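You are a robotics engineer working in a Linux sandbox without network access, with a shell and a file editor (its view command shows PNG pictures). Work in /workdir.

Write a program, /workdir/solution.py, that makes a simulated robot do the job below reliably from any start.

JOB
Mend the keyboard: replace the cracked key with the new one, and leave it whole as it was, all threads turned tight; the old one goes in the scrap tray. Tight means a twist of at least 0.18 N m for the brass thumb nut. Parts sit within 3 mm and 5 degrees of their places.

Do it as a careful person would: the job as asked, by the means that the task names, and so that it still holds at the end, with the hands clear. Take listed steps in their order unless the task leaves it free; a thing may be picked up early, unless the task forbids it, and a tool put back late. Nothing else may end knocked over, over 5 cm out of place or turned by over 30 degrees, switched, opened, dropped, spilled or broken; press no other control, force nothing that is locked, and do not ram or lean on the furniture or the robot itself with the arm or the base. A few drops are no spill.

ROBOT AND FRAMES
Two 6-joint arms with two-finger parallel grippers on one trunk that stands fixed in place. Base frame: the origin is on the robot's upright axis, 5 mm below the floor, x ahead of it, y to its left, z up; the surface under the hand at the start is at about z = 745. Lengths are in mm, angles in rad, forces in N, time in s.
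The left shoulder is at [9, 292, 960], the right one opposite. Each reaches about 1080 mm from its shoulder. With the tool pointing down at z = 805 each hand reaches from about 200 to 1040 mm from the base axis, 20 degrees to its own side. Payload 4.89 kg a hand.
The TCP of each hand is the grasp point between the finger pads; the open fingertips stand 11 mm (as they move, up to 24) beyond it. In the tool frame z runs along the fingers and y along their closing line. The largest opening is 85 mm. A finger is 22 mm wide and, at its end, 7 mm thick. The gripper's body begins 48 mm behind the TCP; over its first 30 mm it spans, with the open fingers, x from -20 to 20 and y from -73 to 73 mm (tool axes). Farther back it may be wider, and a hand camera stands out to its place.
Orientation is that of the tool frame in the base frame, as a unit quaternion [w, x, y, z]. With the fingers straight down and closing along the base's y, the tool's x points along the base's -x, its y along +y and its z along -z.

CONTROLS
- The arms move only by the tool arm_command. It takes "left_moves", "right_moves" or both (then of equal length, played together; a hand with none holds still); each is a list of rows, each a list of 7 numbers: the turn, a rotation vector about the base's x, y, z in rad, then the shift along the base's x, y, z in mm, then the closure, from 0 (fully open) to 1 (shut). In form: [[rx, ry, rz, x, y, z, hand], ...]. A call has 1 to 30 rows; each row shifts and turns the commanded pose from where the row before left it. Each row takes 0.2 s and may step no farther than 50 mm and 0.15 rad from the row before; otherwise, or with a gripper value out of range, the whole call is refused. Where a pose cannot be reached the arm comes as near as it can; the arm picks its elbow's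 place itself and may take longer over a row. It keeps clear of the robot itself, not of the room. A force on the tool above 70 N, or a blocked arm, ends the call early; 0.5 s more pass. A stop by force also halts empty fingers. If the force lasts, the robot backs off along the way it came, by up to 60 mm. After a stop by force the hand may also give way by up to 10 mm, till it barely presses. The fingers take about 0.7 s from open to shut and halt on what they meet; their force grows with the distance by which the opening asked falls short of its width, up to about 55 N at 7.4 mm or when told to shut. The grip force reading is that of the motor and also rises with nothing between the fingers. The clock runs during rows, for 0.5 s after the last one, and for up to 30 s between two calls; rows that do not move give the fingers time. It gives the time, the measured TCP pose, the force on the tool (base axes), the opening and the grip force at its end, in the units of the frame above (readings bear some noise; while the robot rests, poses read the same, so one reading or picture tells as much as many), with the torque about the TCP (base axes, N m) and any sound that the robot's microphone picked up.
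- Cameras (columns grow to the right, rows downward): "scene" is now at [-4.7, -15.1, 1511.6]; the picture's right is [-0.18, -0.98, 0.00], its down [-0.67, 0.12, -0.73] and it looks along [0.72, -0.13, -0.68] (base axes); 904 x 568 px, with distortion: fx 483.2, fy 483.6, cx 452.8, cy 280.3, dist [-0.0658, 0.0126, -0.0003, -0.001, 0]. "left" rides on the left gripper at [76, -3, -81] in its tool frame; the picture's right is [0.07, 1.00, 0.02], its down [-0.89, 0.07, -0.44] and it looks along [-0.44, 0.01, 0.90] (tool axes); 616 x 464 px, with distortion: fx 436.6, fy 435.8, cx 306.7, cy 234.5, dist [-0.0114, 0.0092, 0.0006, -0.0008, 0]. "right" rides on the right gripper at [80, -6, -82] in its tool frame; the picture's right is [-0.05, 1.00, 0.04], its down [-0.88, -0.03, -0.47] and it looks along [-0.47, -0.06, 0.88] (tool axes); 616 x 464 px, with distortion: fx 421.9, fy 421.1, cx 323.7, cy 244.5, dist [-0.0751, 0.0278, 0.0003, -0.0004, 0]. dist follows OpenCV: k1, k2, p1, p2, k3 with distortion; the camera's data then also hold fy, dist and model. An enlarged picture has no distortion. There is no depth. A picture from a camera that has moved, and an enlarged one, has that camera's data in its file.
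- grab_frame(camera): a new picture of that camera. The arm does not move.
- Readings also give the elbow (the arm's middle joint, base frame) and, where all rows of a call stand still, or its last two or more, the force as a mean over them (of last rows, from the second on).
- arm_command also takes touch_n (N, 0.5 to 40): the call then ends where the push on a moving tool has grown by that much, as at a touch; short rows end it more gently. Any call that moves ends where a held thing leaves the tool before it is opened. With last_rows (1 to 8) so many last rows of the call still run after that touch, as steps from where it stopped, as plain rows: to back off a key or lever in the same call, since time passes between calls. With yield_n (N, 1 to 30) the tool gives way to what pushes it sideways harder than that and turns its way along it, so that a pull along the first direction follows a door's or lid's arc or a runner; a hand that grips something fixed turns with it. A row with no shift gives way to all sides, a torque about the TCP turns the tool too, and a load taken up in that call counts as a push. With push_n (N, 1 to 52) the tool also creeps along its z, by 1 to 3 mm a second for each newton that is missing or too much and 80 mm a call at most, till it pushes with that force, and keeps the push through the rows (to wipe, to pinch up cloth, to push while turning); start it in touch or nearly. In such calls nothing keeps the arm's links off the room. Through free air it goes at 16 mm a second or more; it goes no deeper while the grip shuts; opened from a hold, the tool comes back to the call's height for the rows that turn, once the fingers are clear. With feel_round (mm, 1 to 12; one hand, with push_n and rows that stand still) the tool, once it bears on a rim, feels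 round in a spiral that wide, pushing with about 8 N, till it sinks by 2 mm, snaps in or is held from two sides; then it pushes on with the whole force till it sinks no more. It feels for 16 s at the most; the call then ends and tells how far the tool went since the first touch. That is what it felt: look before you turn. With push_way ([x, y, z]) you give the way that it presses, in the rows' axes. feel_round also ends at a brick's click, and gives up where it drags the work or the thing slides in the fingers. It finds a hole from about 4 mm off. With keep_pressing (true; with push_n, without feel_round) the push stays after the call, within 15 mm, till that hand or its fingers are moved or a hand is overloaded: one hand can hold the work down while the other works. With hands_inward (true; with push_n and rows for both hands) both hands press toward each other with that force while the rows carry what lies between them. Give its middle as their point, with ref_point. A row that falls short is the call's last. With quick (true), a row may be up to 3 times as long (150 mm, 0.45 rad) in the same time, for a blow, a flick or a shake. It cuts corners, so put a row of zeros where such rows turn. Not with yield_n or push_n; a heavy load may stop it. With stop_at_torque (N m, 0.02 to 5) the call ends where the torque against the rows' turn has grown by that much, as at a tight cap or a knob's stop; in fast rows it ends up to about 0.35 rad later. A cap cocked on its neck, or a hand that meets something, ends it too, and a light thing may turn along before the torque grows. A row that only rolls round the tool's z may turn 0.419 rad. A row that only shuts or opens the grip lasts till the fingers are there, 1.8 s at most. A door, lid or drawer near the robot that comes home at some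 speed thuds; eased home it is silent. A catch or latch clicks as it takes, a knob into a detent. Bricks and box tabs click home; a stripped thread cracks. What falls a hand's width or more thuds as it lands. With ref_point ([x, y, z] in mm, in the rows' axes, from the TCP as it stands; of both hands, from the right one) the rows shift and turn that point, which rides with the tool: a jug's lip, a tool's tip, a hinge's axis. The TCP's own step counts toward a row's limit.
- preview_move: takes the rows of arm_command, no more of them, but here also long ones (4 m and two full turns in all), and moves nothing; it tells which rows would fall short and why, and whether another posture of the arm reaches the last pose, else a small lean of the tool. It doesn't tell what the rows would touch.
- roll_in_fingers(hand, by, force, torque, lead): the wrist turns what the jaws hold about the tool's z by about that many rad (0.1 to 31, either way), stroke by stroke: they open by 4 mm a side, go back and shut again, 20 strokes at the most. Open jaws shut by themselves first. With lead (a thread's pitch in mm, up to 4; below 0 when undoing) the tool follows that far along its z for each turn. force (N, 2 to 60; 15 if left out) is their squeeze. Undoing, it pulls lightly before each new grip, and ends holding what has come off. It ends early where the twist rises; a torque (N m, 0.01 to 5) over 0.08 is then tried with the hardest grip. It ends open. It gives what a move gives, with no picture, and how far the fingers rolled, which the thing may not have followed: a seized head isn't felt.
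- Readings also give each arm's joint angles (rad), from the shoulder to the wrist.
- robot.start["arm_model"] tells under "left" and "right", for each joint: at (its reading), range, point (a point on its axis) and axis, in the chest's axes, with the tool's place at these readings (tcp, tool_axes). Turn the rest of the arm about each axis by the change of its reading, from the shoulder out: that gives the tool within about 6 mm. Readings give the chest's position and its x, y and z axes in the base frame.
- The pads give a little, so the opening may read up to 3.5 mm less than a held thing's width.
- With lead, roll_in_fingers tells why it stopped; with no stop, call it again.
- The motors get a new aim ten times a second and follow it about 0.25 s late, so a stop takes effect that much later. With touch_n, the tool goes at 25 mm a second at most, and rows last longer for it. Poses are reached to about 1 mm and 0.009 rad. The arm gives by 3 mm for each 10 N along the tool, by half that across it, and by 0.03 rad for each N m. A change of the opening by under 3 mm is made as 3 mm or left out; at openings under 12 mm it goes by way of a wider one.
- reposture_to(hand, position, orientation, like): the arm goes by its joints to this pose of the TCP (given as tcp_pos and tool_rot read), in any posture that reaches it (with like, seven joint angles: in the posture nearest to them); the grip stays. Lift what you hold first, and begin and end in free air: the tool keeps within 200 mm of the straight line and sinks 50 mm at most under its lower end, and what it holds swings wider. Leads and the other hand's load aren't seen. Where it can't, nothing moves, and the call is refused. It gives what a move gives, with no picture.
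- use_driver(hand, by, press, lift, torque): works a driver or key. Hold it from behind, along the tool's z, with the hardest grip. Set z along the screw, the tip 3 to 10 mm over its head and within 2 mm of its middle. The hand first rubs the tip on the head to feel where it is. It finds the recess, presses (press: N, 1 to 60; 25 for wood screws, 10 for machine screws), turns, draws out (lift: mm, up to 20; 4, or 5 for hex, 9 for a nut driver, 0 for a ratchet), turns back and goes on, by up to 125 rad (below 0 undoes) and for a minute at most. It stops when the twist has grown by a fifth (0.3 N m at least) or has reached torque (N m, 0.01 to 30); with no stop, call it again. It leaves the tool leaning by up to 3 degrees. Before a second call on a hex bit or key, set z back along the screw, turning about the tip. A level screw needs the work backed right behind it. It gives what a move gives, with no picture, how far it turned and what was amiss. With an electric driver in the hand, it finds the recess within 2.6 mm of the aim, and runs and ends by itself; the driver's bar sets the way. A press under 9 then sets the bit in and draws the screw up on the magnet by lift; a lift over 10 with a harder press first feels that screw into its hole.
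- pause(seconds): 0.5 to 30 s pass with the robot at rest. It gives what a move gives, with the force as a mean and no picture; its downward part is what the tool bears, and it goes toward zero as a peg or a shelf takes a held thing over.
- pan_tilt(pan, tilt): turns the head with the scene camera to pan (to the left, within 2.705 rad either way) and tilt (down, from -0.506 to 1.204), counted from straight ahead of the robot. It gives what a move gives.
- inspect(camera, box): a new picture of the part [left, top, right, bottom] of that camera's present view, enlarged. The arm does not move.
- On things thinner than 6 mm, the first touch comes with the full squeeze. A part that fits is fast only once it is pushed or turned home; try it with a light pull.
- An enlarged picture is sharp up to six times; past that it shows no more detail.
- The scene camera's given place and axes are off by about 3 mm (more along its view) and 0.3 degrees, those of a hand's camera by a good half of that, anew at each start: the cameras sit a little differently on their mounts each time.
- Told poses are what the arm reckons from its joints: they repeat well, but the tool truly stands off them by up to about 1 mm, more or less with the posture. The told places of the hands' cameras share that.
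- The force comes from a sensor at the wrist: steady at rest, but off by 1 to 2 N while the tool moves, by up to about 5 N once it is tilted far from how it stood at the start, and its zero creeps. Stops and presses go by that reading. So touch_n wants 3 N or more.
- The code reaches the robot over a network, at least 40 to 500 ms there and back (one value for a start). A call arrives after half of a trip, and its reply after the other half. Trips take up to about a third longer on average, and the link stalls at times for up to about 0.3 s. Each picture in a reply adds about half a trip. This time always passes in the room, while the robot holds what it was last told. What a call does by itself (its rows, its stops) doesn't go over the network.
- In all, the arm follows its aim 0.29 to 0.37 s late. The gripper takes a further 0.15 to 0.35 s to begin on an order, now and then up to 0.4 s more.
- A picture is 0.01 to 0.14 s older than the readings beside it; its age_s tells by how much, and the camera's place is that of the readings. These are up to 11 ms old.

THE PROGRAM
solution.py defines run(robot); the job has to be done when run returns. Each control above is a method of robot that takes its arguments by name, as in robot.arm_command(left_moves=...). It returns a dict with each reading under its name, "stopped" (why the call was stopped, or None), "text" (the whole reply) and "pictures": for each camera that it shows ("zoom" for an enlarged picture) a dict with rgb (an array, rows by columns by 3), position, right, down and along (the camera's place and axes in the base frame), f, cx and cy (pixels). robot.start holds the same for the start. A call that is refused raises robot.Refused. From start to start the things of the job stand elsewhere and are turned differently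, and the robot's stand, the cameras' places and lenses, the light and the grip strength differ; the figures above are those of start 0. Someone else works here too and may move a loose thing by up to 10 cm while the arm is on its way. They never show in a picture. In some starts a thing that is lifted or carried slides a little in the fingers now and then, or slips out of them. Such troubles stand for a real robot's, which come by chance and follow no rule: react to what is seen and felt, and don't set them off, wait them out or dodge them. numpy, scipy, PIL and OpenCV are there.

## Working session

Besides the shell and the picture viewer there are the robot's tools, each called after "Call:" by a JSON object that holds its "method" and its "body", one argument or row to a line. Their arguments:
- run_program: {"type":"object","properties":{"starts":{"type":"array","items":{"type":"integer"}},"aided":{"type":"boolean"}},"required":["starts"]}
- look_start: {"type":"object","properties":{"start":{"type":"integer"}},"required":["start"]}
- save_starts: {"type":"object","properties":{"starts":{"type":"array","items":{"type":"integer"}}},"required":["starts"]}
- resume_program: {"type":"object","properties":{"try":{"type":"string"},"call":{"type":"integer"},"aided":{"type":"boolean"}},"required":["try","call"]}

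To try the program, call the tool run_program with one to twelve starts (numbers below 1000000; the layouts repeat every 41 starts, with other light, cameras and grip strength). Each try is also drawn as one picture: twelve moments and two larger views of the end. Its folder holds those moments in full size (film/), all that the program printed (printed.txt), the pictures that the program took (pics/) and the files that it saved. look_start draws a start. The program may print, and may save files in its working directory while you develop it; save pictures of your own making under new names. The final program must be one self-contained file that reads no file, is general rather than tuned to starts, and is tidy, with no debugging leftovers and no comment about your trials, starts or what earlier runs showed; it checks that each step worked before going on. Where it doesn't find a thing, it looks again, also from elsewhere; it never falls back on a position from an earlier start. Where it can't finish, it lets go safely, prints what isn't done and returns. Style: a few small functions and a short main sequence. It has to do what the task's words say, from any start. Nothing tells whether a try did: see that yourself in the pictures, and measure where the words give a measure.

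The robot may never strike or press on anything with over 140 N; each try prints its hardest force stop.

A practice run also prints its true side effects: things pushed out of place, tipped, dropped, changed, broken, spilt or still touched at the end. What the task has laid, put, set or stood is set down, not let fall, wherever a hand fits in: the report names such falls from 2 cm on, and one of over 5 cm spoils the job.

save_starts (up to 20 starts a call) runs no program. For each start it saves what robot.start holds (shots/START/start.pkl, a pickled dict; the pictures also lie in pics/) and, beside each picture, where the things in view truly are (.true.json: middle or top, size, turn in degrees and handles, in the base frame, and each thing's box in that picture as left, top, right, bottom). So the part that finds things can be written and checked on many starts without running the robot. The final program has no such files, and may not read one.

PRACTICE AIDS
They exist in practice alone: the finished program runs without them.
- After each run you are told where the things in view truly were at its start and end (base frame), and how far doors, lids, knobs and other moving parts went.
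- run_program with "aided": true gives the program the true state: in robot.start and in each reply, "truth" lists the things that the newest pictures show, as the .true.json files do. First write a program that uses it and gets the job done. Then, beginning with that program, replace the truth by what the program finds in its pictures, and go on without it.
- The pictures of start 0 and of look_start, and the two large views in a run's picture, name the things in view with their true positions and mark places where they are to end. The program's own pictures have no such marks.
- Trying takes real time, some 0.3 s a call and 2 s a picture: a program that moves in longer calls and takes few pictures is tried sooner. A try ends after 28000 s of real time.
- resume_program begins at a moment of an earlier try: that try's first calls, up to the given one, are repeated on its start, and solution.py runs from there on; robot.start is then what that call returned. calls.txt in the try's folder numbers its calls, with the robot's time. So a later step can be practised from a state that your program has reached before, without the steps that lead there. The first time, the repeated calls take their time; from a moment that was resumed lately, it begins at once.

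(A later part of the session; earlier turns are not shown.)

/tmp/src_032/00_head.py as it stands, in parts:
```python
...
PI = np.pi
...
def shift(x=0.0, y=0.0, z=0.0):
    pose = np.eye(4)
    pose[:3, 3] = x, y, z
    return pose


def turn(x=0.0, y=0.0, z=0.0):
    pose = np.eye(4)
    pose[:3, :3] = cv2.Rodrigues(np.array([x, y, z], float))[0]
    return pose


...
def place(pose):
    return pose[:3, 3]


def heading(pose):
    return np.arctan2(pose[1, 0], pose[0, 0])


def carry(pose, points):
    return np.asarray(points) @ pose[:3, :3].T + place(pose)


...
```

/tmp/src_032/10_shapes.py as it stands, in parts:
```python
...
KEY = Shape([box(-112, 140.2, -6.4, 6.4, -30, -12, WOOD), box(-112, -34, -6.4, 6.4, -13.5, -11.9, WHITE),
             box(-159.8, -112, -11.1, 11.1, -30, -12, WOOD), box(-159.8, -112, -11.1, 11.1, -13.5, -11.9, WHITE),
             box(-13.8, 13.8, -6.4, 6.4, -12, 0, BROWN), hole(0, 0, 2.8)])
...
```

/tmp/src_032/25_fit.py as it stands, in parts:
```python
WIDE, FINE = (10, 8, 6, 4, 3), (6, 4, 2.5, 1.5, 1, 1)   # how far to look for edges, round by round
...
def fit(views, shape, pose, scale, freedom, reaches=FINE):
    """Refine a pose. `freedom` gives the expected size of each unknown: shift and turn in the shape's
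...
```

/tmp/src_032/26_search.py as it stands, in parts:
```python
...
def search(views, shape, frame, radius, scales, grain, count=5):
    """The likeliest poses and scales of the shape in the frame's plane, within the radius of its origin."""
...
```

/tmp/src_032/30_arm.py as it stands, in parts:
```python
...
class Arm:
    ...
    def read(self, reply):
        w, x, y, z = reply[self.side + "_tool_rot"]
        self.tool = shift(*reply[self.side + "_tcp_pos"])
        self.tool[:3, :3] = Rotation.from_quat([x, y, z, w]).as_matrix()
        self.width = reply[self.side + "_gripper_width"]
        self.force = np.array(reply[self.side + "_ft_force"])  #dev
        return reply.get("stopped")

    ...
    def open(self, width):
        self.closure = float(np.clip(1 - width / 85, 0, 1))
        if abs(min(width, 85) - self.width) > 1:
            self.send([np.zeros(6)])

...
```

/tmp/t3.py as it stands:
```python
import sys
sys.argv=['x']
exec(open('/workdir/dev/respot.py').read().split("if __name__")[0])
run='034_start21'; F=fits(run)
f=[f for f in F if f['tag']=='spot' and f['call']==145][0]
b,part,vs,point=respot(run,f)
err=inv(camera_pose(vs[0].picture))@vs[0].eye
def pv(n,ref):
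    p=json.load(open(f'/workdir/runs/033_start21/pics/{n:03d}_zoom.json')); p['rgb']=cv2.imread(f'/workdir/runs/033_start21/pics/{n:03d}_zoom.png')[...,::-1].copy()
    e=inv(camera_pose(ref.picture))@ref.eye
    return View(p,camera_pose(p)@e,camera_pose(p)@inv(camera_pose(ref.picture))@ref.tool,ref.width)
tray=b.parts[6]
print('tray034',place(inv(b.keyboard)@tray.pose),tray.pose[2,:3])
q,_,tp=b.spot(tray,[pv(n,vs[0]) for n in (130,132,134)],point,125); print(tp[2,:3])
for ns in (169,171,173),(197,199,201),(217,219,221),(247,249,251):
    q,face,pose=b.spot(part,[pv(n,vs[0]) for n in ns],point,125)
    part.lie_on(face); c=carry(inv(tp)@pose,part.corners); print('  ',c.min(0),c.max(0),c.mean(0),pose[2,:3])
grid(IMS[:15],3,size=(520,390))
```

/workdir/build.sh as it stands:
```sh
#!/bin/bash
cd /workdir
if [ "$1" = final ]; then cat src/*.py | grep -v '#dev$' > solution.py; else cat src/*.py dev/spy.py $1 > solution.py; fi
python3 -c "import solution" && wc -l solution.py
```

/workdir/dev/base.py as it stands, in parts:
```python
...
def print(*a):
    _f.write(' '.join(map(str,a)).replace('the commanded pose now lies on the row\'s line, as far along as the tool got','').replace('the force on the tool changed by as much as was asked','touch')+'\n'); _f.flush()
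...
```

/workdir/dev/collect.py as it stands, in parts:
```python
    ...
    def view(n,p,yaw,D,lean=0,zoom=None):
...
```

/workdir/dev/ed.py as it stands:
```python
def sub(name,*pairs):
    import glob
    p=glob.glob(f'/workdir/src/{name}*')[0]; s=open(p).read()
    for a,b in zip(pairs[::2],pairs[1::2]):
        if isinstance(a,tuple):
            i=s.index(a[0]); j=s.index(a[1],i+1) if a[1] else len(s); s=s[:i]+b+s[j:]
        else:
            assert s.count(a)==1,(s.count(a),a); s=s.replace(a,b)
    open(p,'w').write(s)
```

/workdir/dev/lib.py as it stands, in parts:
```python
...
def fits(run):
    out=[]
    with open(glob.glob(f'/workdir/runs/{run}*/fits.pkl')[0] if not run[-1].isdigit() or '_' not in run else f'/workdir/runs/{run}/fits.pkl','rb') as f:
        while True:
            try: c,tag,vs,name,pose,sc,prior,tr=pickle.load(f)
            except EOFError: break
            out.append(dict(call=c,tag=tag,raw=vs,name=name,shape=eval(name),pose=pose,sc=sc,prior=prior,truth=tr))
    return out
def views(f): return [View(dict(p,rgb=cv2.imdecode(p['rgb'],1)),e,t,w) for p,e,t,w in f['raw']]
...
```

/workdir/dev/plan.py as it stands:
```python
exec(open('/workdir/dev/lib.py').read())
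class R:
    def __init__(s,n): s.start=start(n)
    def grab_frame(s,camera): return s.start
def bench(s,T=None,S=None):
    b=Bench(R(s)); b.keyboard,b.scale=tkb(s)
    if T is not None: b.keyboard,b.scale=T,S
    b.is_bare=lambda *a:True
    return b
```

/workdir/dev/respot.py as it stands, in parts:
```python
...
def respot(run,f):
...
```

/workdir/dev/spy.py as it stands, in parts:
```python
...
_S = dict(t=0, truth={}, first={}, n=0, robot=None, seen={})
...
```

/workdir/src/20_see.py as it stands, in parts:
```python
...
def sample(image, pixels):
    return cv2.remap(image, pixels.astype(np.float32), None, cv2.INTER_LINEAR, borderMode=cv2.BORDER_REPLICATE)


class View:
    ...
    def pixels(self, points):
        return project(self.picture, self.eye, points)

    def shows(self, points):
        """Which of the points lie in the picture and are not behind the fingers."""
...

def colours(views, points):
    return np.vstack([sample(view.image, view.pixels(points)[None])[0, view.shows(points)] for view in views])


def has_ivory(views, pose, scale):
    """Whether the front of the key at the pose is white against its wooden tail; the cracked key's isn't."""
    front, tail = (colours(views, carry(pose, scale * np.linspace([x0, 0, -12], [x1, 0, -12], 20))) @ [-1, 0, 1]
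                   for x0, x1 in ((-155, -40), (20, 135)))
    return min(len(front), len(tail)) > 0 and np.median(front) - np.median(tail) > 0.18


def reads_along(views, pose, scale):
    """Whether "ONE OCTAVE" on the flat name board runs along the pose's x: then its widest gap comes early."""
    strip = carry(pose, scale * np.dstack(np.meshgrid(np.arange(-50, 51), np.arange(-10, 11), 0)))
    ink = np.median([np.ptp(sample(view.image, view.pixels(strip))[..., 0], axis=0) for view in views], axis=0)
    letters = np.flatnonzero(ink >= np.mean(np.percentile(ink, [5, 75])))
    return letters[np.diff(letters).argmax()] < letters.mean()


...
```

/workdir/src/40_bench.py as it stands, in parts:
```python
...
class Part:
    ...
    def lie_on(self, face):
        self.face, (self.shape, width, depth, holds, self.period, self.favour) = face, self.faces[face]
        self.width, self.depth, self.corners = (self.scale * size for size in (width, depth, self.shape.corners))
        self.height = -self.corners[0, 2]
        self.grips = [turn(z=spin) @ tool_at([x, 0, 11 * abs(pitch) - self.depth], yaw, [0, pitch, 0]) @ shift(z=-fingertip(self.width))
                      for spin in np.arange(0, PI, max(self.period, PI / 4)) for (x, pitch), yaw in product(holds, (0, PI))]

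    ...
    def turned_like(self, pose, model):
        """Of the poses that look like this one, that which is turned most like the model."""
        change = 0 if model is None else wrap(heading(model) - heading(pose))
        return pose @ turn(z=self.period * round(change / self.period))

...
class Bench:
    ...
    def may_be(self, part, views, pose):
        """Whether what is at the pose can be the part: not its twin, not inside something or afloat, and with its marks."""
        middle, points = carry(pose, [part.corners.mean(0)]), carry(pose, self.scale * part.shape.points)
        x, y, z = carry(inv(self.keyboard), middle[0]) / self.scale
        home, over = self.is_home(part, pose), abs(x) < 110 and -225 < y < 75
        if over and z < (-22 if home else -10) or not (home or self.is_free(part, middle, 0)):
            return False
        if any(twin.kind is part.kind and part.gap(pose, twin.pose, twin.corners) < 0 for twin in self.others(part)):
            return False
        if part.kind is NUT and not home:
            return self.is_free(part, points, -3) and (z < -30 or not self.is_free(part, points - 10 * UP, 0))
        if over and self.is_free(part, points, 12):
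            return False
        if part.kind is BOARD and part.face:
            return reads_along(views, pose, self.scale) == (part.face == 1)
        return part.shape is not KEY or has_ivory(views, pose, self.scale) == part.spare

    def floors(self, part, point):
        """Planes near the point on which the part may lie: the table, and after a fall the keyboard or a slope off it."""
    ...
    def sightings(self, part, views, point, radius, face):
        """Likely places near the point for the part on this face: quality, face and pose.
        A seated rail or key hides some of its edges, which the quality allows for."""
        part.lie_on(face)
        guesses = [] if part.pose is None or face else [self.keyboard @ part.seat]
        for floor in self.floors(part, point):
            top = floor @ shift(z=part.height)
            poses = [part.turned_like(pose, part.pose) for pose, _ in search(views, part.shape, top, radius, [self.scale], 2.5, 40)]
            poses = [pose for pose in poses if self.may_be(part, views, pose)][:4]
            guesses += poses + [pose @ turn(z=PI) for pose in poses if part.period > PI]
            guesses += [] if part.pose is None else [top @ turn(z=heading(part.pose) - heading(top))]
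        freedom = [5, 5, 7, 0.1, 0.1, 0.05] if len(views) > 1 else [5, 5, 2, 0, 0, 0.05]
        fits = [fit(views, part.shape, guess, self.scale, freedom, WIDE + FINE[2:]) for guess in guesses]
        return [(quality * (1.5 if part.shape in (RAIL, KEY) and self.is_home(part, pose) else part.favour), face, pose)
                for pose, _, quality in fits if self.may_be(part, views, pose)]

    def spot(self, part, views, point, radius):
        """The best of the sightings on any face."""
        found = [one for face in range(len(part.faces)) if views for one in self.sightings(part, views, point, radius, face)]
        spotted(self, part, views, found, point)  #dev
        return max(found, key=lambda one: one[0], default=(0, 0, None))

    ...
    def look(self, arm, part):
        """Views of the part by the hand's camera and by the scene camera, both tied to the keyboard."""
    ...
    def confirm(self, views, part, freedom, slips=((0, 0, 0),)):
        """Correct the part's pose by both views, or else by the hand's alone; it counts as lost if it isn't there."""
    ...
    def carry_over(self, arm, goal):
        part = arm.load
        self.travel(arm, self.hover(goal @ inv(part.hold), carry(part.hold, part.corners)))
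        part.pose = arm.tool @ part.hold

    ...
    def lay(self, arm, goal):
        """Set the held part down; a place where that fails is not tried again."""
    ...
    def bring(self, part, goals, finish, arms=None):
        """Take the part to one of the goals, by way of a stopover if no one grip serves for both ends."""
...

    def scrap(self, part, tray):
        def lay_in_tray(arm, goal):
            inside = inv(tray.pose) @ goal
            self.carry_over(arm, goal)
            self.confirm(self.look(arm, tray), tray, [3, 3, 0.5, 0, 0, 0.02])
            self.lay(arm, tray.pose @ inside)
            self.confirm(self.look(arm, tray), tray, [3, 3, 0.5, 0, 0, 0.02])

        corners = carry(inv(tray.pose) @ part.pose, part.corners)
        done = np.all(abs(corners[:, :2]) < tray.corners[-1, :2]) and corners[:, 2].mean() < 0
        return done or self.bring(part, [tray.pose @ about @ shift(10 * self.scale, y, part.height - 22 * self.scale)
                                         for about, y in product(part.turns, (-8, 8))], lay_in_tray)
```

View /tmp/a.png

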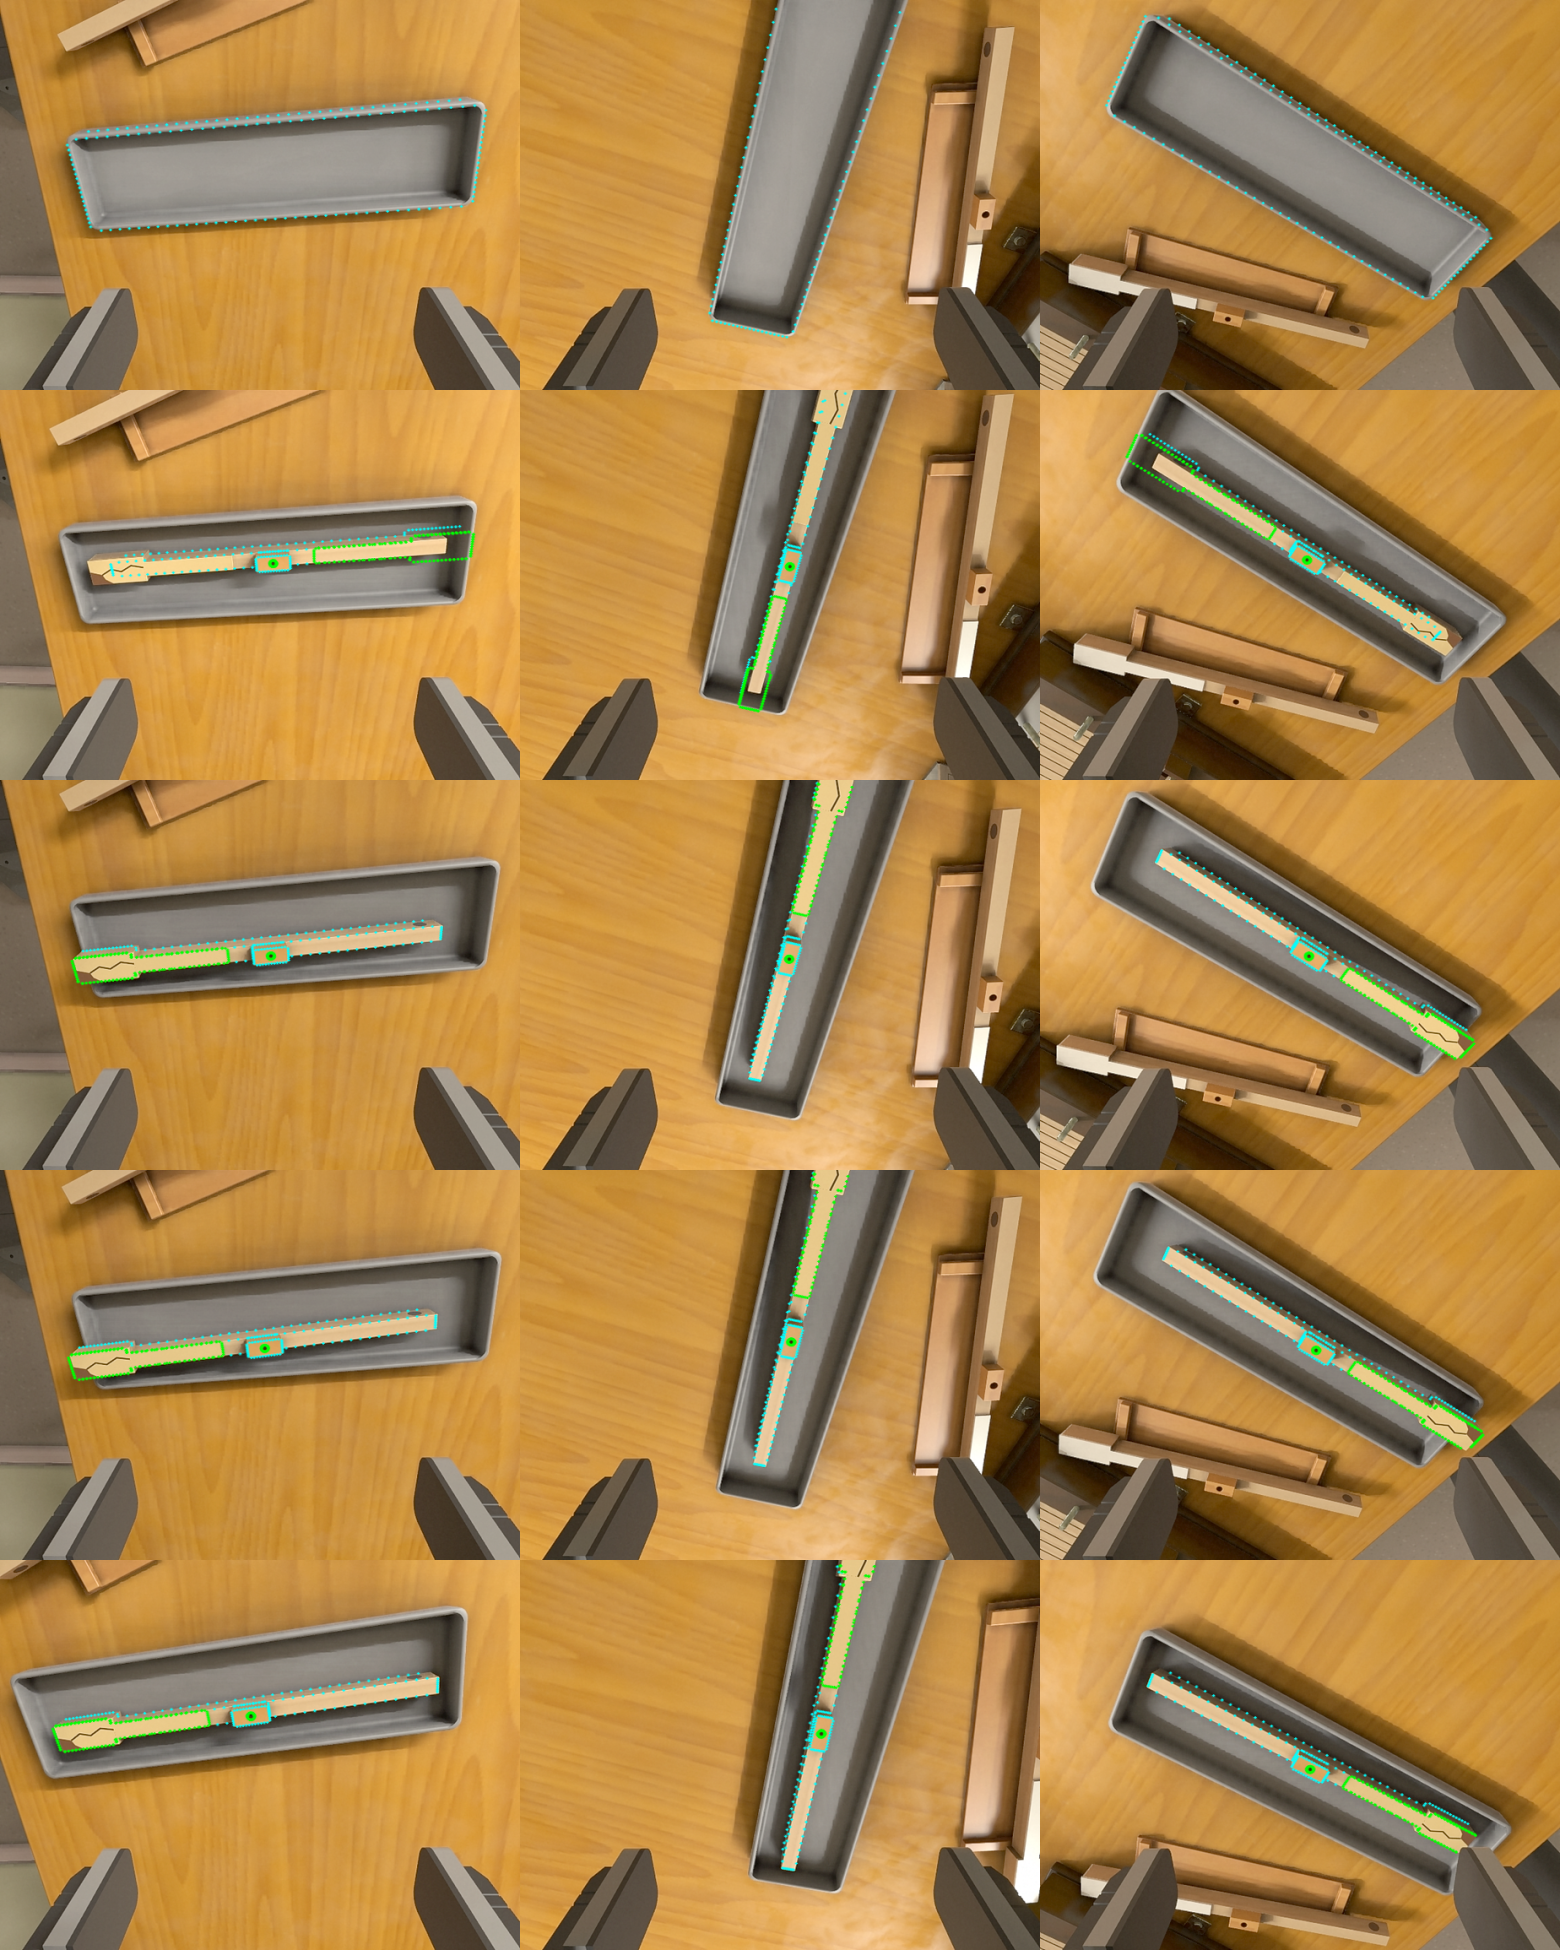

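```bash
cd /workdir && cat > /tmp/t4.py <<'E'
exec(open('/workdir/dev/lib.py').read())
import os
def diff(vs,pose,sc):
    fr,ta=(colours(vs,carry(pose,sc*np.linspace([x0,0,-12],[x1,0,-12],20)))@[-1,0,1] for x0,x1 in((-155,-40),(20,135)))
    return np.median(fr)-np.median(ta) if len(fr) and len(ta) else np.nan
for d in sorted(glob.glob('/workdir/runs/0[23]*/fits.pkl')):
    run=d.split('/')[-2]
    if run[:3] not in('022','028','029','030','031','034'): continue
    try: F=fits(run)
    except Exception as e: print(run,e); continue
    kb=[f for f in F if f['tag']=='cal'][0]['pose']; out=[];o2=[]
    for f in F:
        if f['name']=='KEY' and f['tag']=='spot' and len(f['raw'])>1:
            vs=views(f); r=[]
            for sf in 0,0.005:
                for p in f['pose'],f['pose']@turn(z=PI):
                    r.append(fit(vs,KEY,p,f['sc'],[5,5,7,.1,.1,.05,sf],WIDE+FINE[2:]))
            o2.append('[%d d%.2f q %.2f/%.2f -> %.2f/%.2f s%.3f]'%(f['call'],diff(vs,f['pose'],f['sc']),*[x[2] for x in r],r[2][1]/f['sc']))
        if f['tag']=='conf' and abs(place(inv(kb)@f['pose'])[0])>150 and f['name']!='TRAY':
            dz=f['pose'][2,3]-f['prior'][2,3]
            if abs(dz)>3.5: out.append('%s%+.0f'%(f['name'][:3],dz))
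            if f['name']=='KEY' and place(inv(kb)@f['pose'])[0]>270: out.append('(d%.2f)'%diff(views(f),f['pose'],f['sc']))
    print(run,*out,*o2,flush=True)
E
python3 /tmp/t4.py
```

```text
022_start10 BOA-4 RAI-4 (d-0.04) [162 d0.33 q 0.61/0.40 -> 0.63/0.40 s0.997]
022_start11 BOA-4 RAI-4 (d-0.08) [135 d0.39 q 0.45/0.30 -> 0.53/0.30 s1.008]
022_start12 (d-0.07) [139 d0.34 q 0.63/0.41 -> 0.64/0.45 s0.998]
022_start13 (d-0.08) [139 d0.42 q 0.60/0.40 -> 0.62/0.42 s0.998]
022_start2 RAI-4 (d-0.05) [142 d0.40 q 0.63/0.39 -> 0.64/0.39 s0.999]
022_start5 NUT-4 KEY+5 (d-0.08) [132 d0.36 q 0.52/0.25 -> 0.56/0.24 s1.005] [151 d0.36 q 0.52/0.27 -> 0.55/0.25 s1.006]
022_start6 NUT-4 KEY+5 (d-0.07) [140 d0.36 q 0.48/0.26 -> 0.55/0.25 s1.009]
022_start8 KEY-4 (d-0.09) [138 d0.36 q 0.61/0.40 -> 0.60/0.40 s1.003]
028_start14 (d-0.08) [152 d0.34 q 0.60/0.44 -> 0.61/0.44 s0.998]
028_start15 (d-0.08) [159 d0.28 q 0.60/0.36 -> 0.58/0.36 s1.010] [177 d0.26 q 0.57/0.36 -> 0.57/0.35 s1.005]
028_start17
028_start18 [179 d0.01 q 0.41/0.40 -> 0.40/0.43 s0.998] [238 d0.37 q 0.60/0.37 -> 0.67/0.37 s1.008]
028_start19 (d-0.05) [140 d-0.12 q 0.54/0.44 -> 0.53/0.44 s1.008] [170 d0.34 q 0.64/0.44 -> 0.67/0.44 s0.997]
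028_start7 (d-0.05) [180 d0.36 q 0.58/0.41 -> 0.57/0.41 s1.002]
029_start41 KEY+8 (d-0.07) (d-0.09) (d-0.08) [173 d0.34 q 0.57/0.34 -> 0.58/0.34 s1.005]
029_start42 (d-0.07) [124 d-0.03 q 0.42/0.39 -> 0.48/0.39 s0.995] [162 d0.35 q 0.18/0.12 -> 0.16/0.11 s0.998] [168 d0.30 q 0.15/0.03 -> 0.15/0.03 s1.003] [175 d0.36 q 0.53/0.36 -> 0.60/0.35 s0.995] [192 d0.33 q 0.60/0.42 -> 0.64/0.42 s0.995]
029_start43 KEY+6 (d-0.08) [158 d-0.04 q 0.36/0.27 -> 0.40/0.26 s1.006] [188 d0.37 q 0.56/0.34 -> 0.55/0.34 s1.002]
029_start44
029_start45 (d-0.06) [191 d0.39 q 0.62/0.42 -> 0.64/0.42 s0.996]
029_start46 (d-0.05) [180 d0.33 q 0.56/0.27 -> 0.57/0.27 s1.002]
029_start47
029_start49 (d-0.03) [131 d-0.01 q 0.58/0.39 -> 0.60/0.39 s0.997] [160 d0.30 q 0.47/0.28 -> 0.52/0.27 s1.008] [226 d0.36 q 0.61/0.39 -> 0.66/0.40 s0.996]
030_start50 (d-0.05) [163 d0.36 q 0.59/0.34 -> 0.65/0.33 s1.007] [183 d0.33 q 0.58/0.36 -> 0.55/0.36 s1.008]
030_start51 (d-0.09) [138 d0.36 q 0.60/0.41 -> 0.59/0.41 s1.004]
030_start52
030_start53
030_start54 KEY+4 (d-0.09) [155 d0.37 q 0.61/0.41 -> 0.66/0.41 s0.996]
030_start57 KEY+7 (d-0.04) [184 d0.30 q 0.49/0.29 -> 0.52/0.29 s0.992]
031_start51 (d-0.09) [138 d0.37 q 0.58/0.41 -> 0.60/0.41 s1.004]
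031_start53 NUT+4 (d-0.09) [178 d0.34 q 0.65/0.39 -> 0.65/0.41 s0.998]
031_start55
031_start57 (d-0.05) [349 d0.30 q 0.44/0.34 -> 0.57/0.34 s0.995]
031_start58 (d-0.06) [145 d0.35 q 0.51/0.26 -> 0.53/0.25 s1.005]
034_start21 KEY+16 (d-0.12) (d-0.10) [145 d-0.10 q 0.44/0.41 -> 0.54/0.41 s0.995] [154 d0.35 q 0.57/0.41 -> 0.65/0.41 s0.994]
```

```bash
cd /workdir && python3 - <<'E'
exec(open('dev/ed.py').read())
sub('20', ('def colours','def reads_along'),'''def front_tint(views, pose, scale):
    """How much bluer the key's front is than its wooden tail: the new key's is white, the cracked key's yellowed."""
    def blueness(x0, x1):
        points = carry(pose, scale * np.linspace([x0, 0, -12], [x1, 0, -12], 20))
        colours = np.vstack([sample(view.image, view.pixels(points)[None])[0, view.shows(points)] for view in views])
        return np.median(colours[:, 2] - colours[:, 0]) if len(colours) else np.nan

    return blueness(-155, -40) - blueness(20, 135)


''')
sub('40','''        return part.shape is not KEY or has_ivory(views, pose, self.scale) == part.spare
''','''        low, high = (0.18, np.inf) if part.spare else (-0.2, 0.02)
        return part.shape is not KEY or low < front_tint(views, pose, self.scale) < high
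''','[5, 5, 7, 0.1, 0.1, 0.05] if','[5, 5, 7, 0.1, 0.1, 0.05, 0.005] if',
('    def scrap(self',None),'''    def scrap(self, part, tray):
        def is_inside():
            corners = carry(inv(tray.pose) @ part.pose, part.corners)
            return np.all(abs(corners[:, :2]) < tray.corners[-1, :2]) and corners[:, 2].mean() < 0

        def lay_in_tray(arm, goal):
            inside = inv(tray.pose) @ goal
            self.carry_over(arm, goal)
            self.confirm(self.look(arm, tray), tray, [3, 3, 0.5, 0, 0, 0.02])
            self.lay(arm, tray.pose @ inside)
            self.confirm(self.look(arm, tray), tray, [3, 3, 0.5, 0, 0, 0.02])
            part.known = is_inside()   # if it seems not to be, a closer look decides

        return is_inside() or self.bring(part, [tray.pose @ about @ shift(10 * self.scale, y, part.height - 22 * self.scale)
                                                for about, y in product(part.turns, (-8, 8))], lay_in_tray)
''')
E
tail -c 200 /tmp/src_032/40_bench.py | od -c | tail -3; head -c 80 src/50_main.py | od -c | head -2
./build.sh; python3 /tmp/t3.py; nproc
cat > /tmp/t5.py <<'E'
import sys
runs=sys.argv[1:]
exec(open('/workdir/dev/respot.py').read().split("if __name__")[0])
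for run in runs:
  for f in fits(run):
    if f['tag']=='spot' and len(f['raw'])>1 and isinstance(f['prior'],dict) and f['prior']['index'] in (4,6):
        b,part,vs,point=respot(run,f); _S['truth']=[]; print(run,f['call'],f['name'][:17],place(inv(b.keyboard)@f['pose']).round(),'%.2f'%heading(inv(b.keyboard)@f['pose']),'->',end=' ')
        b.spot(part,vs,point,125)
E
ls runs | grep -E '^0(28|29|30|31|34)_' | OMP_NUM_THREADS=1 timeout 550 xargs -P 4 -n 3 python3 /tmp/t5.py | sort
```

```text
0000260   8   ,       8   )   )   ]   ,       l   a   y   _   i   n   _
0000300   t   r   a   y   )  \n  \n  \n
0000310
0000000   #       -   -   -   -   -   -   -   -   -   -   -   -   -   -
0000020   -   -   -   -   -   -   -   -   -   -   -   -   -   -   -   -
1151 solution.py
tray034 [343.46 -69.58 -34.96] [-0.    0.02  1.  ]
scrap tray face 0 [343. -72. -35.] 1.65 | 0.76 
[-0. -0.  1.]
cracked key face 0 [335. -63. -26.] 1.67 | 0.55 0.24 0.19 
   [-146.76   -5.45  -21.09] [146.57  19.56   9.97] [-0.1   7.05 -5.56] [-0.01 -0.    1.  ]
cracked key face 0 [353. -78. -17.] 1.65 | 0.56 0.16 0.18 
   [-164.79  -20.07  -21.31] [129.58   2.67  30.05] [-17.6   -8.7    4.37] [-0.08 -0.    1.  ]
cracked key face 2 [336. -75. -35.] 1.66 | 0.09 0.14 0.14 
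   [-158.5   -14.59  -18.52] [134.77  17.78   5.91] [-11.87   1.6   -6.3 ] [0.   0.03 1.  ]
cracked key face 0 [351. -59. -26.] 1.66 | 0.56 0.21 0.26 
   [-144.42  -20.07  -21.57] [148.82   3.3    9.81] [ 2.2  -8.39 -5.88] [-0.01 -0.01  1.  ]
2
028_start14 124 TRAY [313. -69. -36.] -1.52 -> scrap tray face 0 [314. -68. -37.] -1.52 | 0.70 
028_start15 129 TRAY [331. -49. -36.] 1.72 -> scrap tray face 0 [331. -47. -37.] -1.42 | 0.72 
028_start18 148 TRAY [357. -73. -35.] -1.83 -> scrap tray face 0 [356. -72. -34.] 1.31 | 0.75 
028_start18 156 TRAY [-172.  -46.  -32.] 1.57 -> scrap tray face 0 [-300.  -22.  -30.] 0.01 | 0.29 
028_start18 163 TRAY [357. -73. -37.] 1.31 -> scrap tray face 0 [128. -86. -25.] -1.73 | 0.15 
028_start18 179 KEY [-47. -66.  -1.] -1.57 -> cracked key face 0 [-48. -66.   1.] 1.57 | 0.68 0.25 0.25 
028_start18 210 OLD_KEY_FACES[1]. [37. 30.  7.] 3.12 -> cracked key face 1 [37. 31.  6.] 3.12 | 0.15 0.53 0.41 
028_start19 107 TRAY [325. -52. -35.] -1.58 -> scrap tray face 0 [325. -53. -35.] -1.58 | 0.76 
028_start19 140 KEY [35. 45. 25.] 3.14 -> cracked key face 0 [35. 45. 25.] 3.14 | 0.53 0.30 0.26 
028_start7 149 TRAY [308. -58. -33.] 1.30 -> scrap tray face 0 [308. -58. -35.] 1.30 | 0.70 
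029_start41 123 TRAY [345. -56. -37.] -1.53 -> scrap tray face 0 [345. -56. -37.] -1.53 | 0.73 
029_start42 107 TRAY [342. -55. -33.] 1.30 -> scrap tray face 0 [342. -55. -32.] 1.30 | 0.66 
029_start42 124 KEY [ 30. -63.  28.] 1.54 -> cracked key face 0 [ 30. -63.  28.] 1.54 | 0.48 0.24 0.27 
029_start43 138 TRAY [348. -73. -37.] 1.60 -> scrap tray face 0 [348. -75. -37.] 1.60 | 0.80 
029_start43 158 KEY [-13. -67.  35.] 1.57 -> cracked key face 0 [-13. -67.  35.] 1.57 | 0.40 0.21 0.19 
029_start45 145 TRAY [338. -52. -35.] -1.73 -> scrap tray face 0 [338. -50. -34.] -1.73 | 0.65 
029_start46 149 TRAY [345. -51. -35.] 1.42 -> scrap tray face 0 [345. -50. -35.] 1.42 | 0.74 
029_start49 113 TRAY [336. -53. -35.] -1.79 -> scrap tray face 0 [335. -53. -31.] -1.79 | 0.50 
029_start49 131 KEY [ -7. -59.  29.] 1.55 -> cracked key face 0 [ -7. -59.  29.] 1.55 | 0.60 0.23 0.20 
030_start50 117 TRAY [351. -59. -36.] -1.53 -> scrap tray face 0 [351. -59. -36.] -1.53 | 0.72 
030_start51 109 TRAY [345. -64. -35.] 1.31 -> scrap tray face 0 [345. -64. -34.] 1.31 | 0.69 
030_start54 126 TRAY [338. -13. -35.] 1.83 -> scrap tray face 0 [338. -13. -35.] 1.83 | 0.77 
030_start57 136 TRAY [350. -79. -36.] -1.35 -> scrap tray face 0 [350. -78. -36.] -1.35 | 0.79 
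031_start51 109 TRAY [346. -62. -34.] 1.32 -> scrap tray face 0 [345. -65. -34.] 1.31 | 0.68 
031_start53 149 TRAY [320. -83. -33.] 1.31 -> scrap tray face 0 [320. -83. -32.] 1.31 | 0.54 
031_start57 303 TRAY [350. -79. -36.] -1.35 -> scrap tray face 0 [350. -79. -35.] -1.35 | 0.69 
031_start58 114 TRAY [359. -58. -31.] -1.77 -> scrap tray face 0 [359. -58. -32.] -1.77 | 0.67 
034_start21 108 TRAY [344. -73. -36.] 1.65 -> scrap tray face 0 [343. -72. -35.] 1.65 | 0.76 
034_start21 145 KEY [335. -62. -27.] 1.66 -> cracked key face 0 [335. -62. -27.] 1.66 | 0.54 0.22 0.33 
```

```bash
cd /workdir && printf '\n\n' >> src/40_bench.py && cat >> /tmp/t3.py <<'E'
part.lie_on(0)
for ns,(x,y,z) in ((169,171,173),(335,-63,-26)),((197,199,201),(353,-78,-17)),((217,219,221),(353,-83,-17)),((247,249,251),(351,-59,-26)):
    V=[pv(n,vs[0]) for n in ns]
    p,_,q=fit(V,KEY,b.keyboard@shift(x,y,z)@turn(z=1.66)@turn(y=.08*(z>-20)),b.scale,[5,5,7,.1,.1,.05,.005],WIDE+FINE[2:])
    print(q,front_tint(V,p,b.scale),[round(float(front_tint([v],p,b.scale)),2) for v in V],b.may_be(part,V,p))
V=[pv(n,vs[0]) for n in (217,219,221)]
for floor in b.floors(part,point):
    top=floor@shift(z=part.height)
    for p,_ in search(V,KEY,top,125,[b.scale],2.5,8): print(place(inv(b.keyboard)@p),heading(inv(b.keyboard)@p),front_tint(V,p,b.scale),front_tint(V,p@turn(z=PI),b.scale))
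f=[f for f in fits('028_start18') if f['tag']=='spot' and f['call']==163][0]
print([(n,fa,None if p is None else place(inv(f['prior']['kb'])@p).round(),k) for n,fa,p,k in f['prior']['parts']], place(inv(f['prior']['kb'])@shift(*f['prior']['point'])))
E
python3 /tmp/t3.py | tail -13; grep -E 'spotted|TROUBLE' runs/028_start18/log.txt | cut -c1-120 | head -20
```

```text
0.5456474170572194 -0.09822774 [-0.07, -0.12, -0.1] True
0.555951963431878 -0.100117445 [-0.06, -0.12, -0.11] True
0.509565491799241 -0.09727621 [-0.07, -0.12, -0.11] True
0.5669225673932664 -0.09803128 [-0.07, -0.13, -0.1] True
[ 355.44 -100.94  -26.17] -1.4443337645924637 0.100964546 -0.09670329
[352.94 -83.44 -26.17] -1.484324273208886 0.10905194 -0.10738015
[ 387.94 -130.94  -26.17] -1.4443337645924637 0.17227125 -0.2286768
[ 385.44 -113.44  -26.17] -1.4443337645924637 0.08049059 -0.14592433
[382.94 -83.44 -26.17] -1.4443337645924637 0.09798741 -0.18762875
[350.44 -68.44 -26.17] 1.6796013618897452 -0.099481106 0.11734724
[350.44 -48.44 -26.17] 1.6796013618897452 -0.12276459 0.12428808
[ 357.94 -113.44  -26.17] -1.4443337645924637 0.096321106 -0.083945274
[('name board', 0, array([-402.,   21.,  -16.]), True), ('thumb nut', 0, array([-212.,  -35.,  -47.]), True), ('thumb nut', 0, array([-212.,  -93.,  -48.]), True), ('stop rail', 0, array([-409.,  -37.,  -49.]), True), ('cracked key', 0, array([-48., -67.,   0.]), True), ('new key', 0, None, False), ('scrap tray', 0, None, False)] [203.02 -10.15 -20.3 ]
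  63   314 !! TROUBLE the thumb nut slipped out of the fingers
  73   338 spotted thumb nut 3 face 0 [-100.9    0.9   25.5] 0.005 0.75 0.26 0.56 ERR [ 0.1 -0.4  0.2] tilt 0
  99   555 !! TROUBLE the thumb nut slipped out of the fingers
 109   578 spotted thumb nut 3 face 0 [100.9   0.9  24.6] -3.133 0.82 0.36 0.67 ERR [ 0.4 -0.3 -0.7] tilt 0
 142   660 spotted scrap tray 1 face 0 [356.8 -73.9 -36. ] -1.829 0.58 no truth
 142   660 spotted scrap tray 1 face 0 [-241.9   -7.2  -32. ] -3.110 0.39 no truth
 148   675 spotted scrap tray 3 face 0 [356.6 -73.2 -35.4] -1.830 0.35 no truth
 156   695 spotted scrap tray 3 face 0 [-172.2  -45.7  -32.3] 1.570 0.22 no truth
 163   714 spotted scrap tray 3 face 0 [356.6 -73.2 -36.8] 1.312 0.66 no truth
 172   742 !! TROUBLE the cracked key slipped out of the fingers
 179   757 spotted cracked key 3 face 0 [-47.4 -66.2  -0.7] -1.569 0.40 0.25 0.22 no truth
 202   833 !! TROUBLE the cracked key slipped out of the fingers
 210   854 spotted cracked key 3 face 1 [36.6 30.2  7. ] 3.115 0.20 0.44 0.35 no truth
 232   921 spotted new key 1 face 0 [176.  -46.  -26.5] 1.418 0.38 0.31 0.22 ERR [-11.1  -4.   -8.8] tilt 0
 232   921 spotted new key 1 face 0 [-282.3   15.4  -26.9] -0.083 0.14 0.10 0.11 ERR [-468.    21.7   -9.2] tilt 0
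 238   938 spotted new key 3 face 0 [173.6 -35.7 -18.5] 1.414 0.61 0.18 0.19 ERR [-1.3 -0.1 -0.8] tilt 0
```

```bash
cd /workdir && python3 - <<'E'
exec(open('dev/ed.py').read())
sub('40',('        for floor in self.floors(part, point):','            guesses += [] if part.pose is None else [top'),'''        ends = part.turns[:1 + (part.period > PI):] if False else [turn(z=yaw) for yaw in np.arange(0, part.period, PI)]
        for floor in self.floors(part, point):
            top = floor @ shift(z=part.height)
            found = search(views, part.shape, top, radius, [self.scale], 2.5, 40)
            poses = [part.turned_like(pose, part.pose) @ end for (pose, _), end in product(found, ends)]
            guesses += [pose for pose in poses if self.may_be(part, views, pose)][:4 * len(ends)]
''','part.turns[:1 + (part.period > PI):] if False else ','')
E
./build.sh; python3 /tmp/t3.py | head -11
cat > /tmp/t5.py <<'E'
import sys
runs=sys.argv[1:]
exec(open('/workdir/dev/respot.py').read().split("if __name__")[0])
for run in runs:
  for f in fits(run):
    if f['tag']=='spot' and isinstance(f['prior'],dict) and f['prior']['index'] in (4,5):
        b,part,vs,point=respot(run,f); _S['truth']=[]; 
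        if len(vs)==1 and carry(inv(b.keyboard),point)[0]<0: continue
        t=time.process_time()
        print(run,f['call'],len(vs),place(inv(b.keyboard)@f['pose']).round(),'%.2f'%heading(inv(b.keyboard)@f['pose']),'->',end=' ')
        b.spot(part,vs,point,125 if len(vs)>1 else 200)
E
ls runs | grep -E '^0(28|29|30|31|34)_' | OMP_NUM_THREADS=1 timeout 550 xargs -P 2 -n 3 python3 /tmp/t5.py | sort
```

```text
1154 solution.py
tray034 [343.46 -69.58 -34.96] [-0.    0.02  1.  ]
scrap tray face 0 [343. -72. -35.] 1.65 | 0.76 
[-0. -0.  1.]
cracked key face 0 [335. -63. -26.] 1.67 | 0.55 0.24 0.19 
   [-146.76   -5.45  -21.09] [146.57  19.56   9.97] [-0.1   7.05 -5.56] [-0.01 -0.    1.  ]
cracked key face 0 [353. -78. -17.] 1.65 | 0.56 0.16 0.18 
   [-164.79  -20.07  -21.31] [129.58   2.67  30.05] [-17.6   -8.7    4.37] [-0.08 -0.    1.  ]
cracked key face 0 [353. -82. -17.] 1.67 | 0.50 0.14 0.14 
   [-169.69  -22.73  -21.65] [124.99   4.49  30.32] [-22.35  -9.12   4.33] [-0.08 -0.    1.  ]
cracked key face 0 [351. -59. -26.] 1.66 | 0.56 0.21 0.26 
   [-144.42  -20.07  -21.57] [148.82   3.3    9.81] [ 2.2  -8.39 -5.88] [-0.01 -0.01  1.  ]
028_start14 146 1 [206. -98. -25.] -1.36 -> new key face 0 [206. -97. -26.] -1.36 | 0.37 0.29 0.24 
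028_start14 152 3 [ 206. -102.  -18.] -1.36 -> new key face 0 [ 206. -102.  -18.] -1.36 | 0.61 0.12 0.12 
028_start15 152 1 [188. -52. -29.] -1.52 -> new key face 0 [188. -52. -29.] -1.52 | 0.62 0.20 0.31 
028_start15 159 3 [188. -41. -19.] -1.52 -> new key face 0 [188. -41. -19.] -1.52 | 0.58 0.15 0.20 
028_start15 177 3 [182. -40. -24.] -1.50 -> new key face 0 [182. -40. -24.] -1.50 | 0.58 0.20 0.20 
028_start18 179 3 [-47. -66.  -1.] -1.57 -> cracked key face 0 [-48. -66.   1.] 1.57 | 0.68 0.25 0.25 
028_start18 210 3 [37. 30.  7.] 3.12 -> cracked key face 1 [37. 31.  6.] 3.12 | 0.18 0.53 0.41 
028_start18 232 1 [176. -46. -26.] 1.42 -> new key face 0 [176. -46. -27.] 1.42 | 0.38 0.28 0.29 
028_start18 238 3 [174. -36. -19.] 1.41 -> new key face 0 [174. -36. -19.] 1.41 | 0.67 0.21 0.24 
028_start19 140 3 [35. 45. 25.] 3.14 -> cracked key face 0 [35. 45. 25.] 3.14 | 0.53 0.30 0.26 
028_start19 163 1 [193.  50. -27.] 1.50 -> new key face 0 [193.  51. -25.] 1.50 | 0.40 0.24 0.24 
028_start19 170 3 [192.  60. -18.] 1.51 -> new key face 0 [192.  60. -18.] 1.51 | 0.66 0.28 0.21 
028_start7 173 1 [189.  15. -24.] 1.36 -> new key face 0 [189.  15. -24.] 1.36 | 0.33 0.28 0.30 
028_start7 180 3 [187.   6. -22.] 1.38 -> new key face 0 [187.   6. -22.] 1.38 | 0.57 0.21 0.21 
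029_start41 166 1 [158. -19. -26.] 1.62 -> new key face 0 [158. -19. -26.] 1.62 | 0.50 0.26 0.27 
029_start41 173 3 [157. -23. -31.] 1.62 -> new key face 0 [157. -23. -31.] 1.62 | 0.58 0.13 0.16 
029_start42 124 3 [ 30. -63.  28.] 1.54 -> cracked key face 0 [ 30. -63.  28.] 1.54 | 0.48 0.24 0.27 
029_start42 148 1 [323. -43. -38.] -1.82 -> new key face 1 [323. -43. -38.] -1.82 | 0.40 0.43 0.33 
029_start42 154 3 [323. -39. -33.] -1.83 -> new key face 2 [322. -39. -32.] 1.29 | 0.14 0.16 0.17 
029_start42 162 3 [-240.  -66.  -27.] -0.03 -> new key face 0 [-239.  -66.  -25.] -0.03 | 0.17 0.13 0.13 
029_start42 168 3 [ 183. -135.  -22.] 1.28 -> new key face 0 [ 183. -135.  -23.] 1.27 | 0.14 0.13 0.10 
029_start42 175 3 [ 168. -165.  -19.] -1.76 -> new key face 0 [ 168. -165.  -19.] -1.76 | 0.60 0.19 0.27 
029_start42 192 3 [63. 10. 23.] -2.92 -> new key face 0 [63. 10. 23.] -2.92 | 0.64 0.24 0.26 
029_start43 158 3 [-13. -67.  35.] 1.57 -> cracked key face 0 [-13. -67.  35.] 1.57 | 0.40 0.22 0.19 
029_start43 181 1 [182. -91. -27.] -1.53 -> new key face 0 [182. -91. -27.] -1.53 | 0.67 0.28 0.25 
029_start43 188 3 [181. -85. -31.] -1.53 -> new key face 0 [181. -85. -31.] -1.53 | 0.55 0.25 0.26 
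029_start45 184 1 [ 215. -125.  -26.] 1.37 -> new key face 0 [ 215. -125.  -26.] 1.37 | 0.38 0.26 0.29 
029_start45 191 3 [ 217. -115.  -17.] 1.37 -> new key face 0 [ 217. -115.  -17.] 1.37 | 0.65 0.28 0.14 
029_start46 173 1 [167. -75. -28.] 1.46 -> new key face 0 [167. -75. -28.] 1.46 | 0.47 0.25 0.26 
029_start46 180 3 [168. -74. -29.] 1.46 -> new key face 0 [168. -74. -29.] 1.46 | 0.57 0.16 0.14 
029_start49 131 3 [ -7. -59.  29.] 1.55 -> cracked key face 0 [ -7. -59.  29.] 1.55 | 0.60 0.23 0.19 
029_start49 153 1 [161.  32. -25.] -1.73 -> new key face 0 [161.  32. -25.] -1.73 | 0.39 0.36 0.27 
029_start49 160 3 [161.  25. -18.] -1.73 -> new key face 0 [161.  25. -17.] -1.73 | 0.51 0.21 0.29 
029_start49 177 3 [165. -44. -36.] -1.43 -> new key face 1 [165. -43. -35.] -1.43 | 0.31 0.45 0.41 
029_start49 217 3 [-85. -66.   4.] 1.73 -> new key face 2 [-86. -65.   3.] 1.73 | 0.24 0.18 0.25 
029_start49 220 1 [306. -58. -38.] 1.35 -> new key face 2 [306. -58. -38.] 1.35 | 0.15 0.33 0.34 
029_start49 226 3 [-306.   69.  -29.] 2.47 -> new key face 0 [-306.   69.  -29.] 2.47 | 0.66 0.17 0.18 
030_start50 156 1 [197.  43. -29.] -1.59 -> new key face 0 [197.  43. -29.] -1.59 | 0.65 0.23 0.21 
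030_start50 163 3 [195.  53. -19.] -1.59 -> new key face 0 [195.  53. -19.] -1.59 | 0.65 0.13 0.21 
030_start50 183 3 [ 38. -24.  27.] 2.70 -> new key face 0 [ 38. -24.  27.] 2.70 | 0.55 0.28 0.17 
030_start51 132 1 [224. -65. -26.] 1.54 -> new key face 0 [224. -65. -25.] 1.54 | 0.59 0.31 0.35 
030_start51 138 3 [225. -69. -18.] 1.54 -> new key face 0 [225. -69. -18.] 1.54 | 0.59 0.23 0.26 
030_start54 149 1 [199. -94. -26.] -1.46 -> new key face 0 [199. -95. -25.] -1.46 | 0.40 0.19 0.25 
030_start54 155 3 [196. -99. -19.] -1.46 -> new key face 0 [196. -99. -19.] -1.46 | 0.66 0.19 0.27 
030_start57 177 1 [149. -87. -42.] -1.66 -> new key face 2 [149. -87. -42.] -1.66 | 0.25 0.26 0.30 
030_start57 184 3 [160. -92. -29.] -1.61 -> new key face 0 [160. -91. -30.] -1.61 | 0.55 0.26 0.17 
031_start51 132 1 [225. -66. -26.] 1.54 -> new key face 0 [225. -66. -26.] 1.54 | 0.57 0.30 0.36 
031_start51 138 3 [224. -69. -19.] 1.54 -> new key face 0 [224. -69. -18.] 1.54 | 0.59 0.23 0.26 
031_start53 172 1 [ 222. -104.  -24.] -1.69 -> new key face 0 [ 222. -104.  -24.] -1.69 | 0.34 0.34 0.22 
031_start53 178 3 [ 220. -107.  -19.] -1.69 -> new key face 0 [ 220. -107.  -19.] -1.69 | 0.66 0.14 0.28 
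031_start57 342 1 [152. -88. -42.] -1.63 -> new key face 2 [149. -88. -42.] -1.66 | 0.27 0.25 0.30 
031_start57 349 3 [160. -91. -30.] -1.61 -> new key face 0 [160. -91. -30.] -1.61 | 0.57 0.22 0.17 
031_start58 138 1 [185. -98. -26.] -1.97 -> new key face 0 [185. -98. -26.] -1.97 | 0.62 0.22 0.23 
031_start58 145 3 [188. -88. -17.] -1.97 -> new key face 0 [187. -88. -17.] -1.97 | 0.53 0.18 0.23 
034_start21 145 3 [335. -62. -27.] 1.66 -> cracked key face 0 [335. -62. -27.] 1.66 | 0.54 0.22 0.33 
034_start21 148 1 [192. -91. -26.] -1.18 -> new key face 0 [192. -91. -26.] -1.18 | 0.32 0.21 0.30 
034_start21 154 3 [191. -97. -19.] -1.18 -> new key face 0 [190. -97. -19.] -1.18 | 0.65 0.27 0.23 
```

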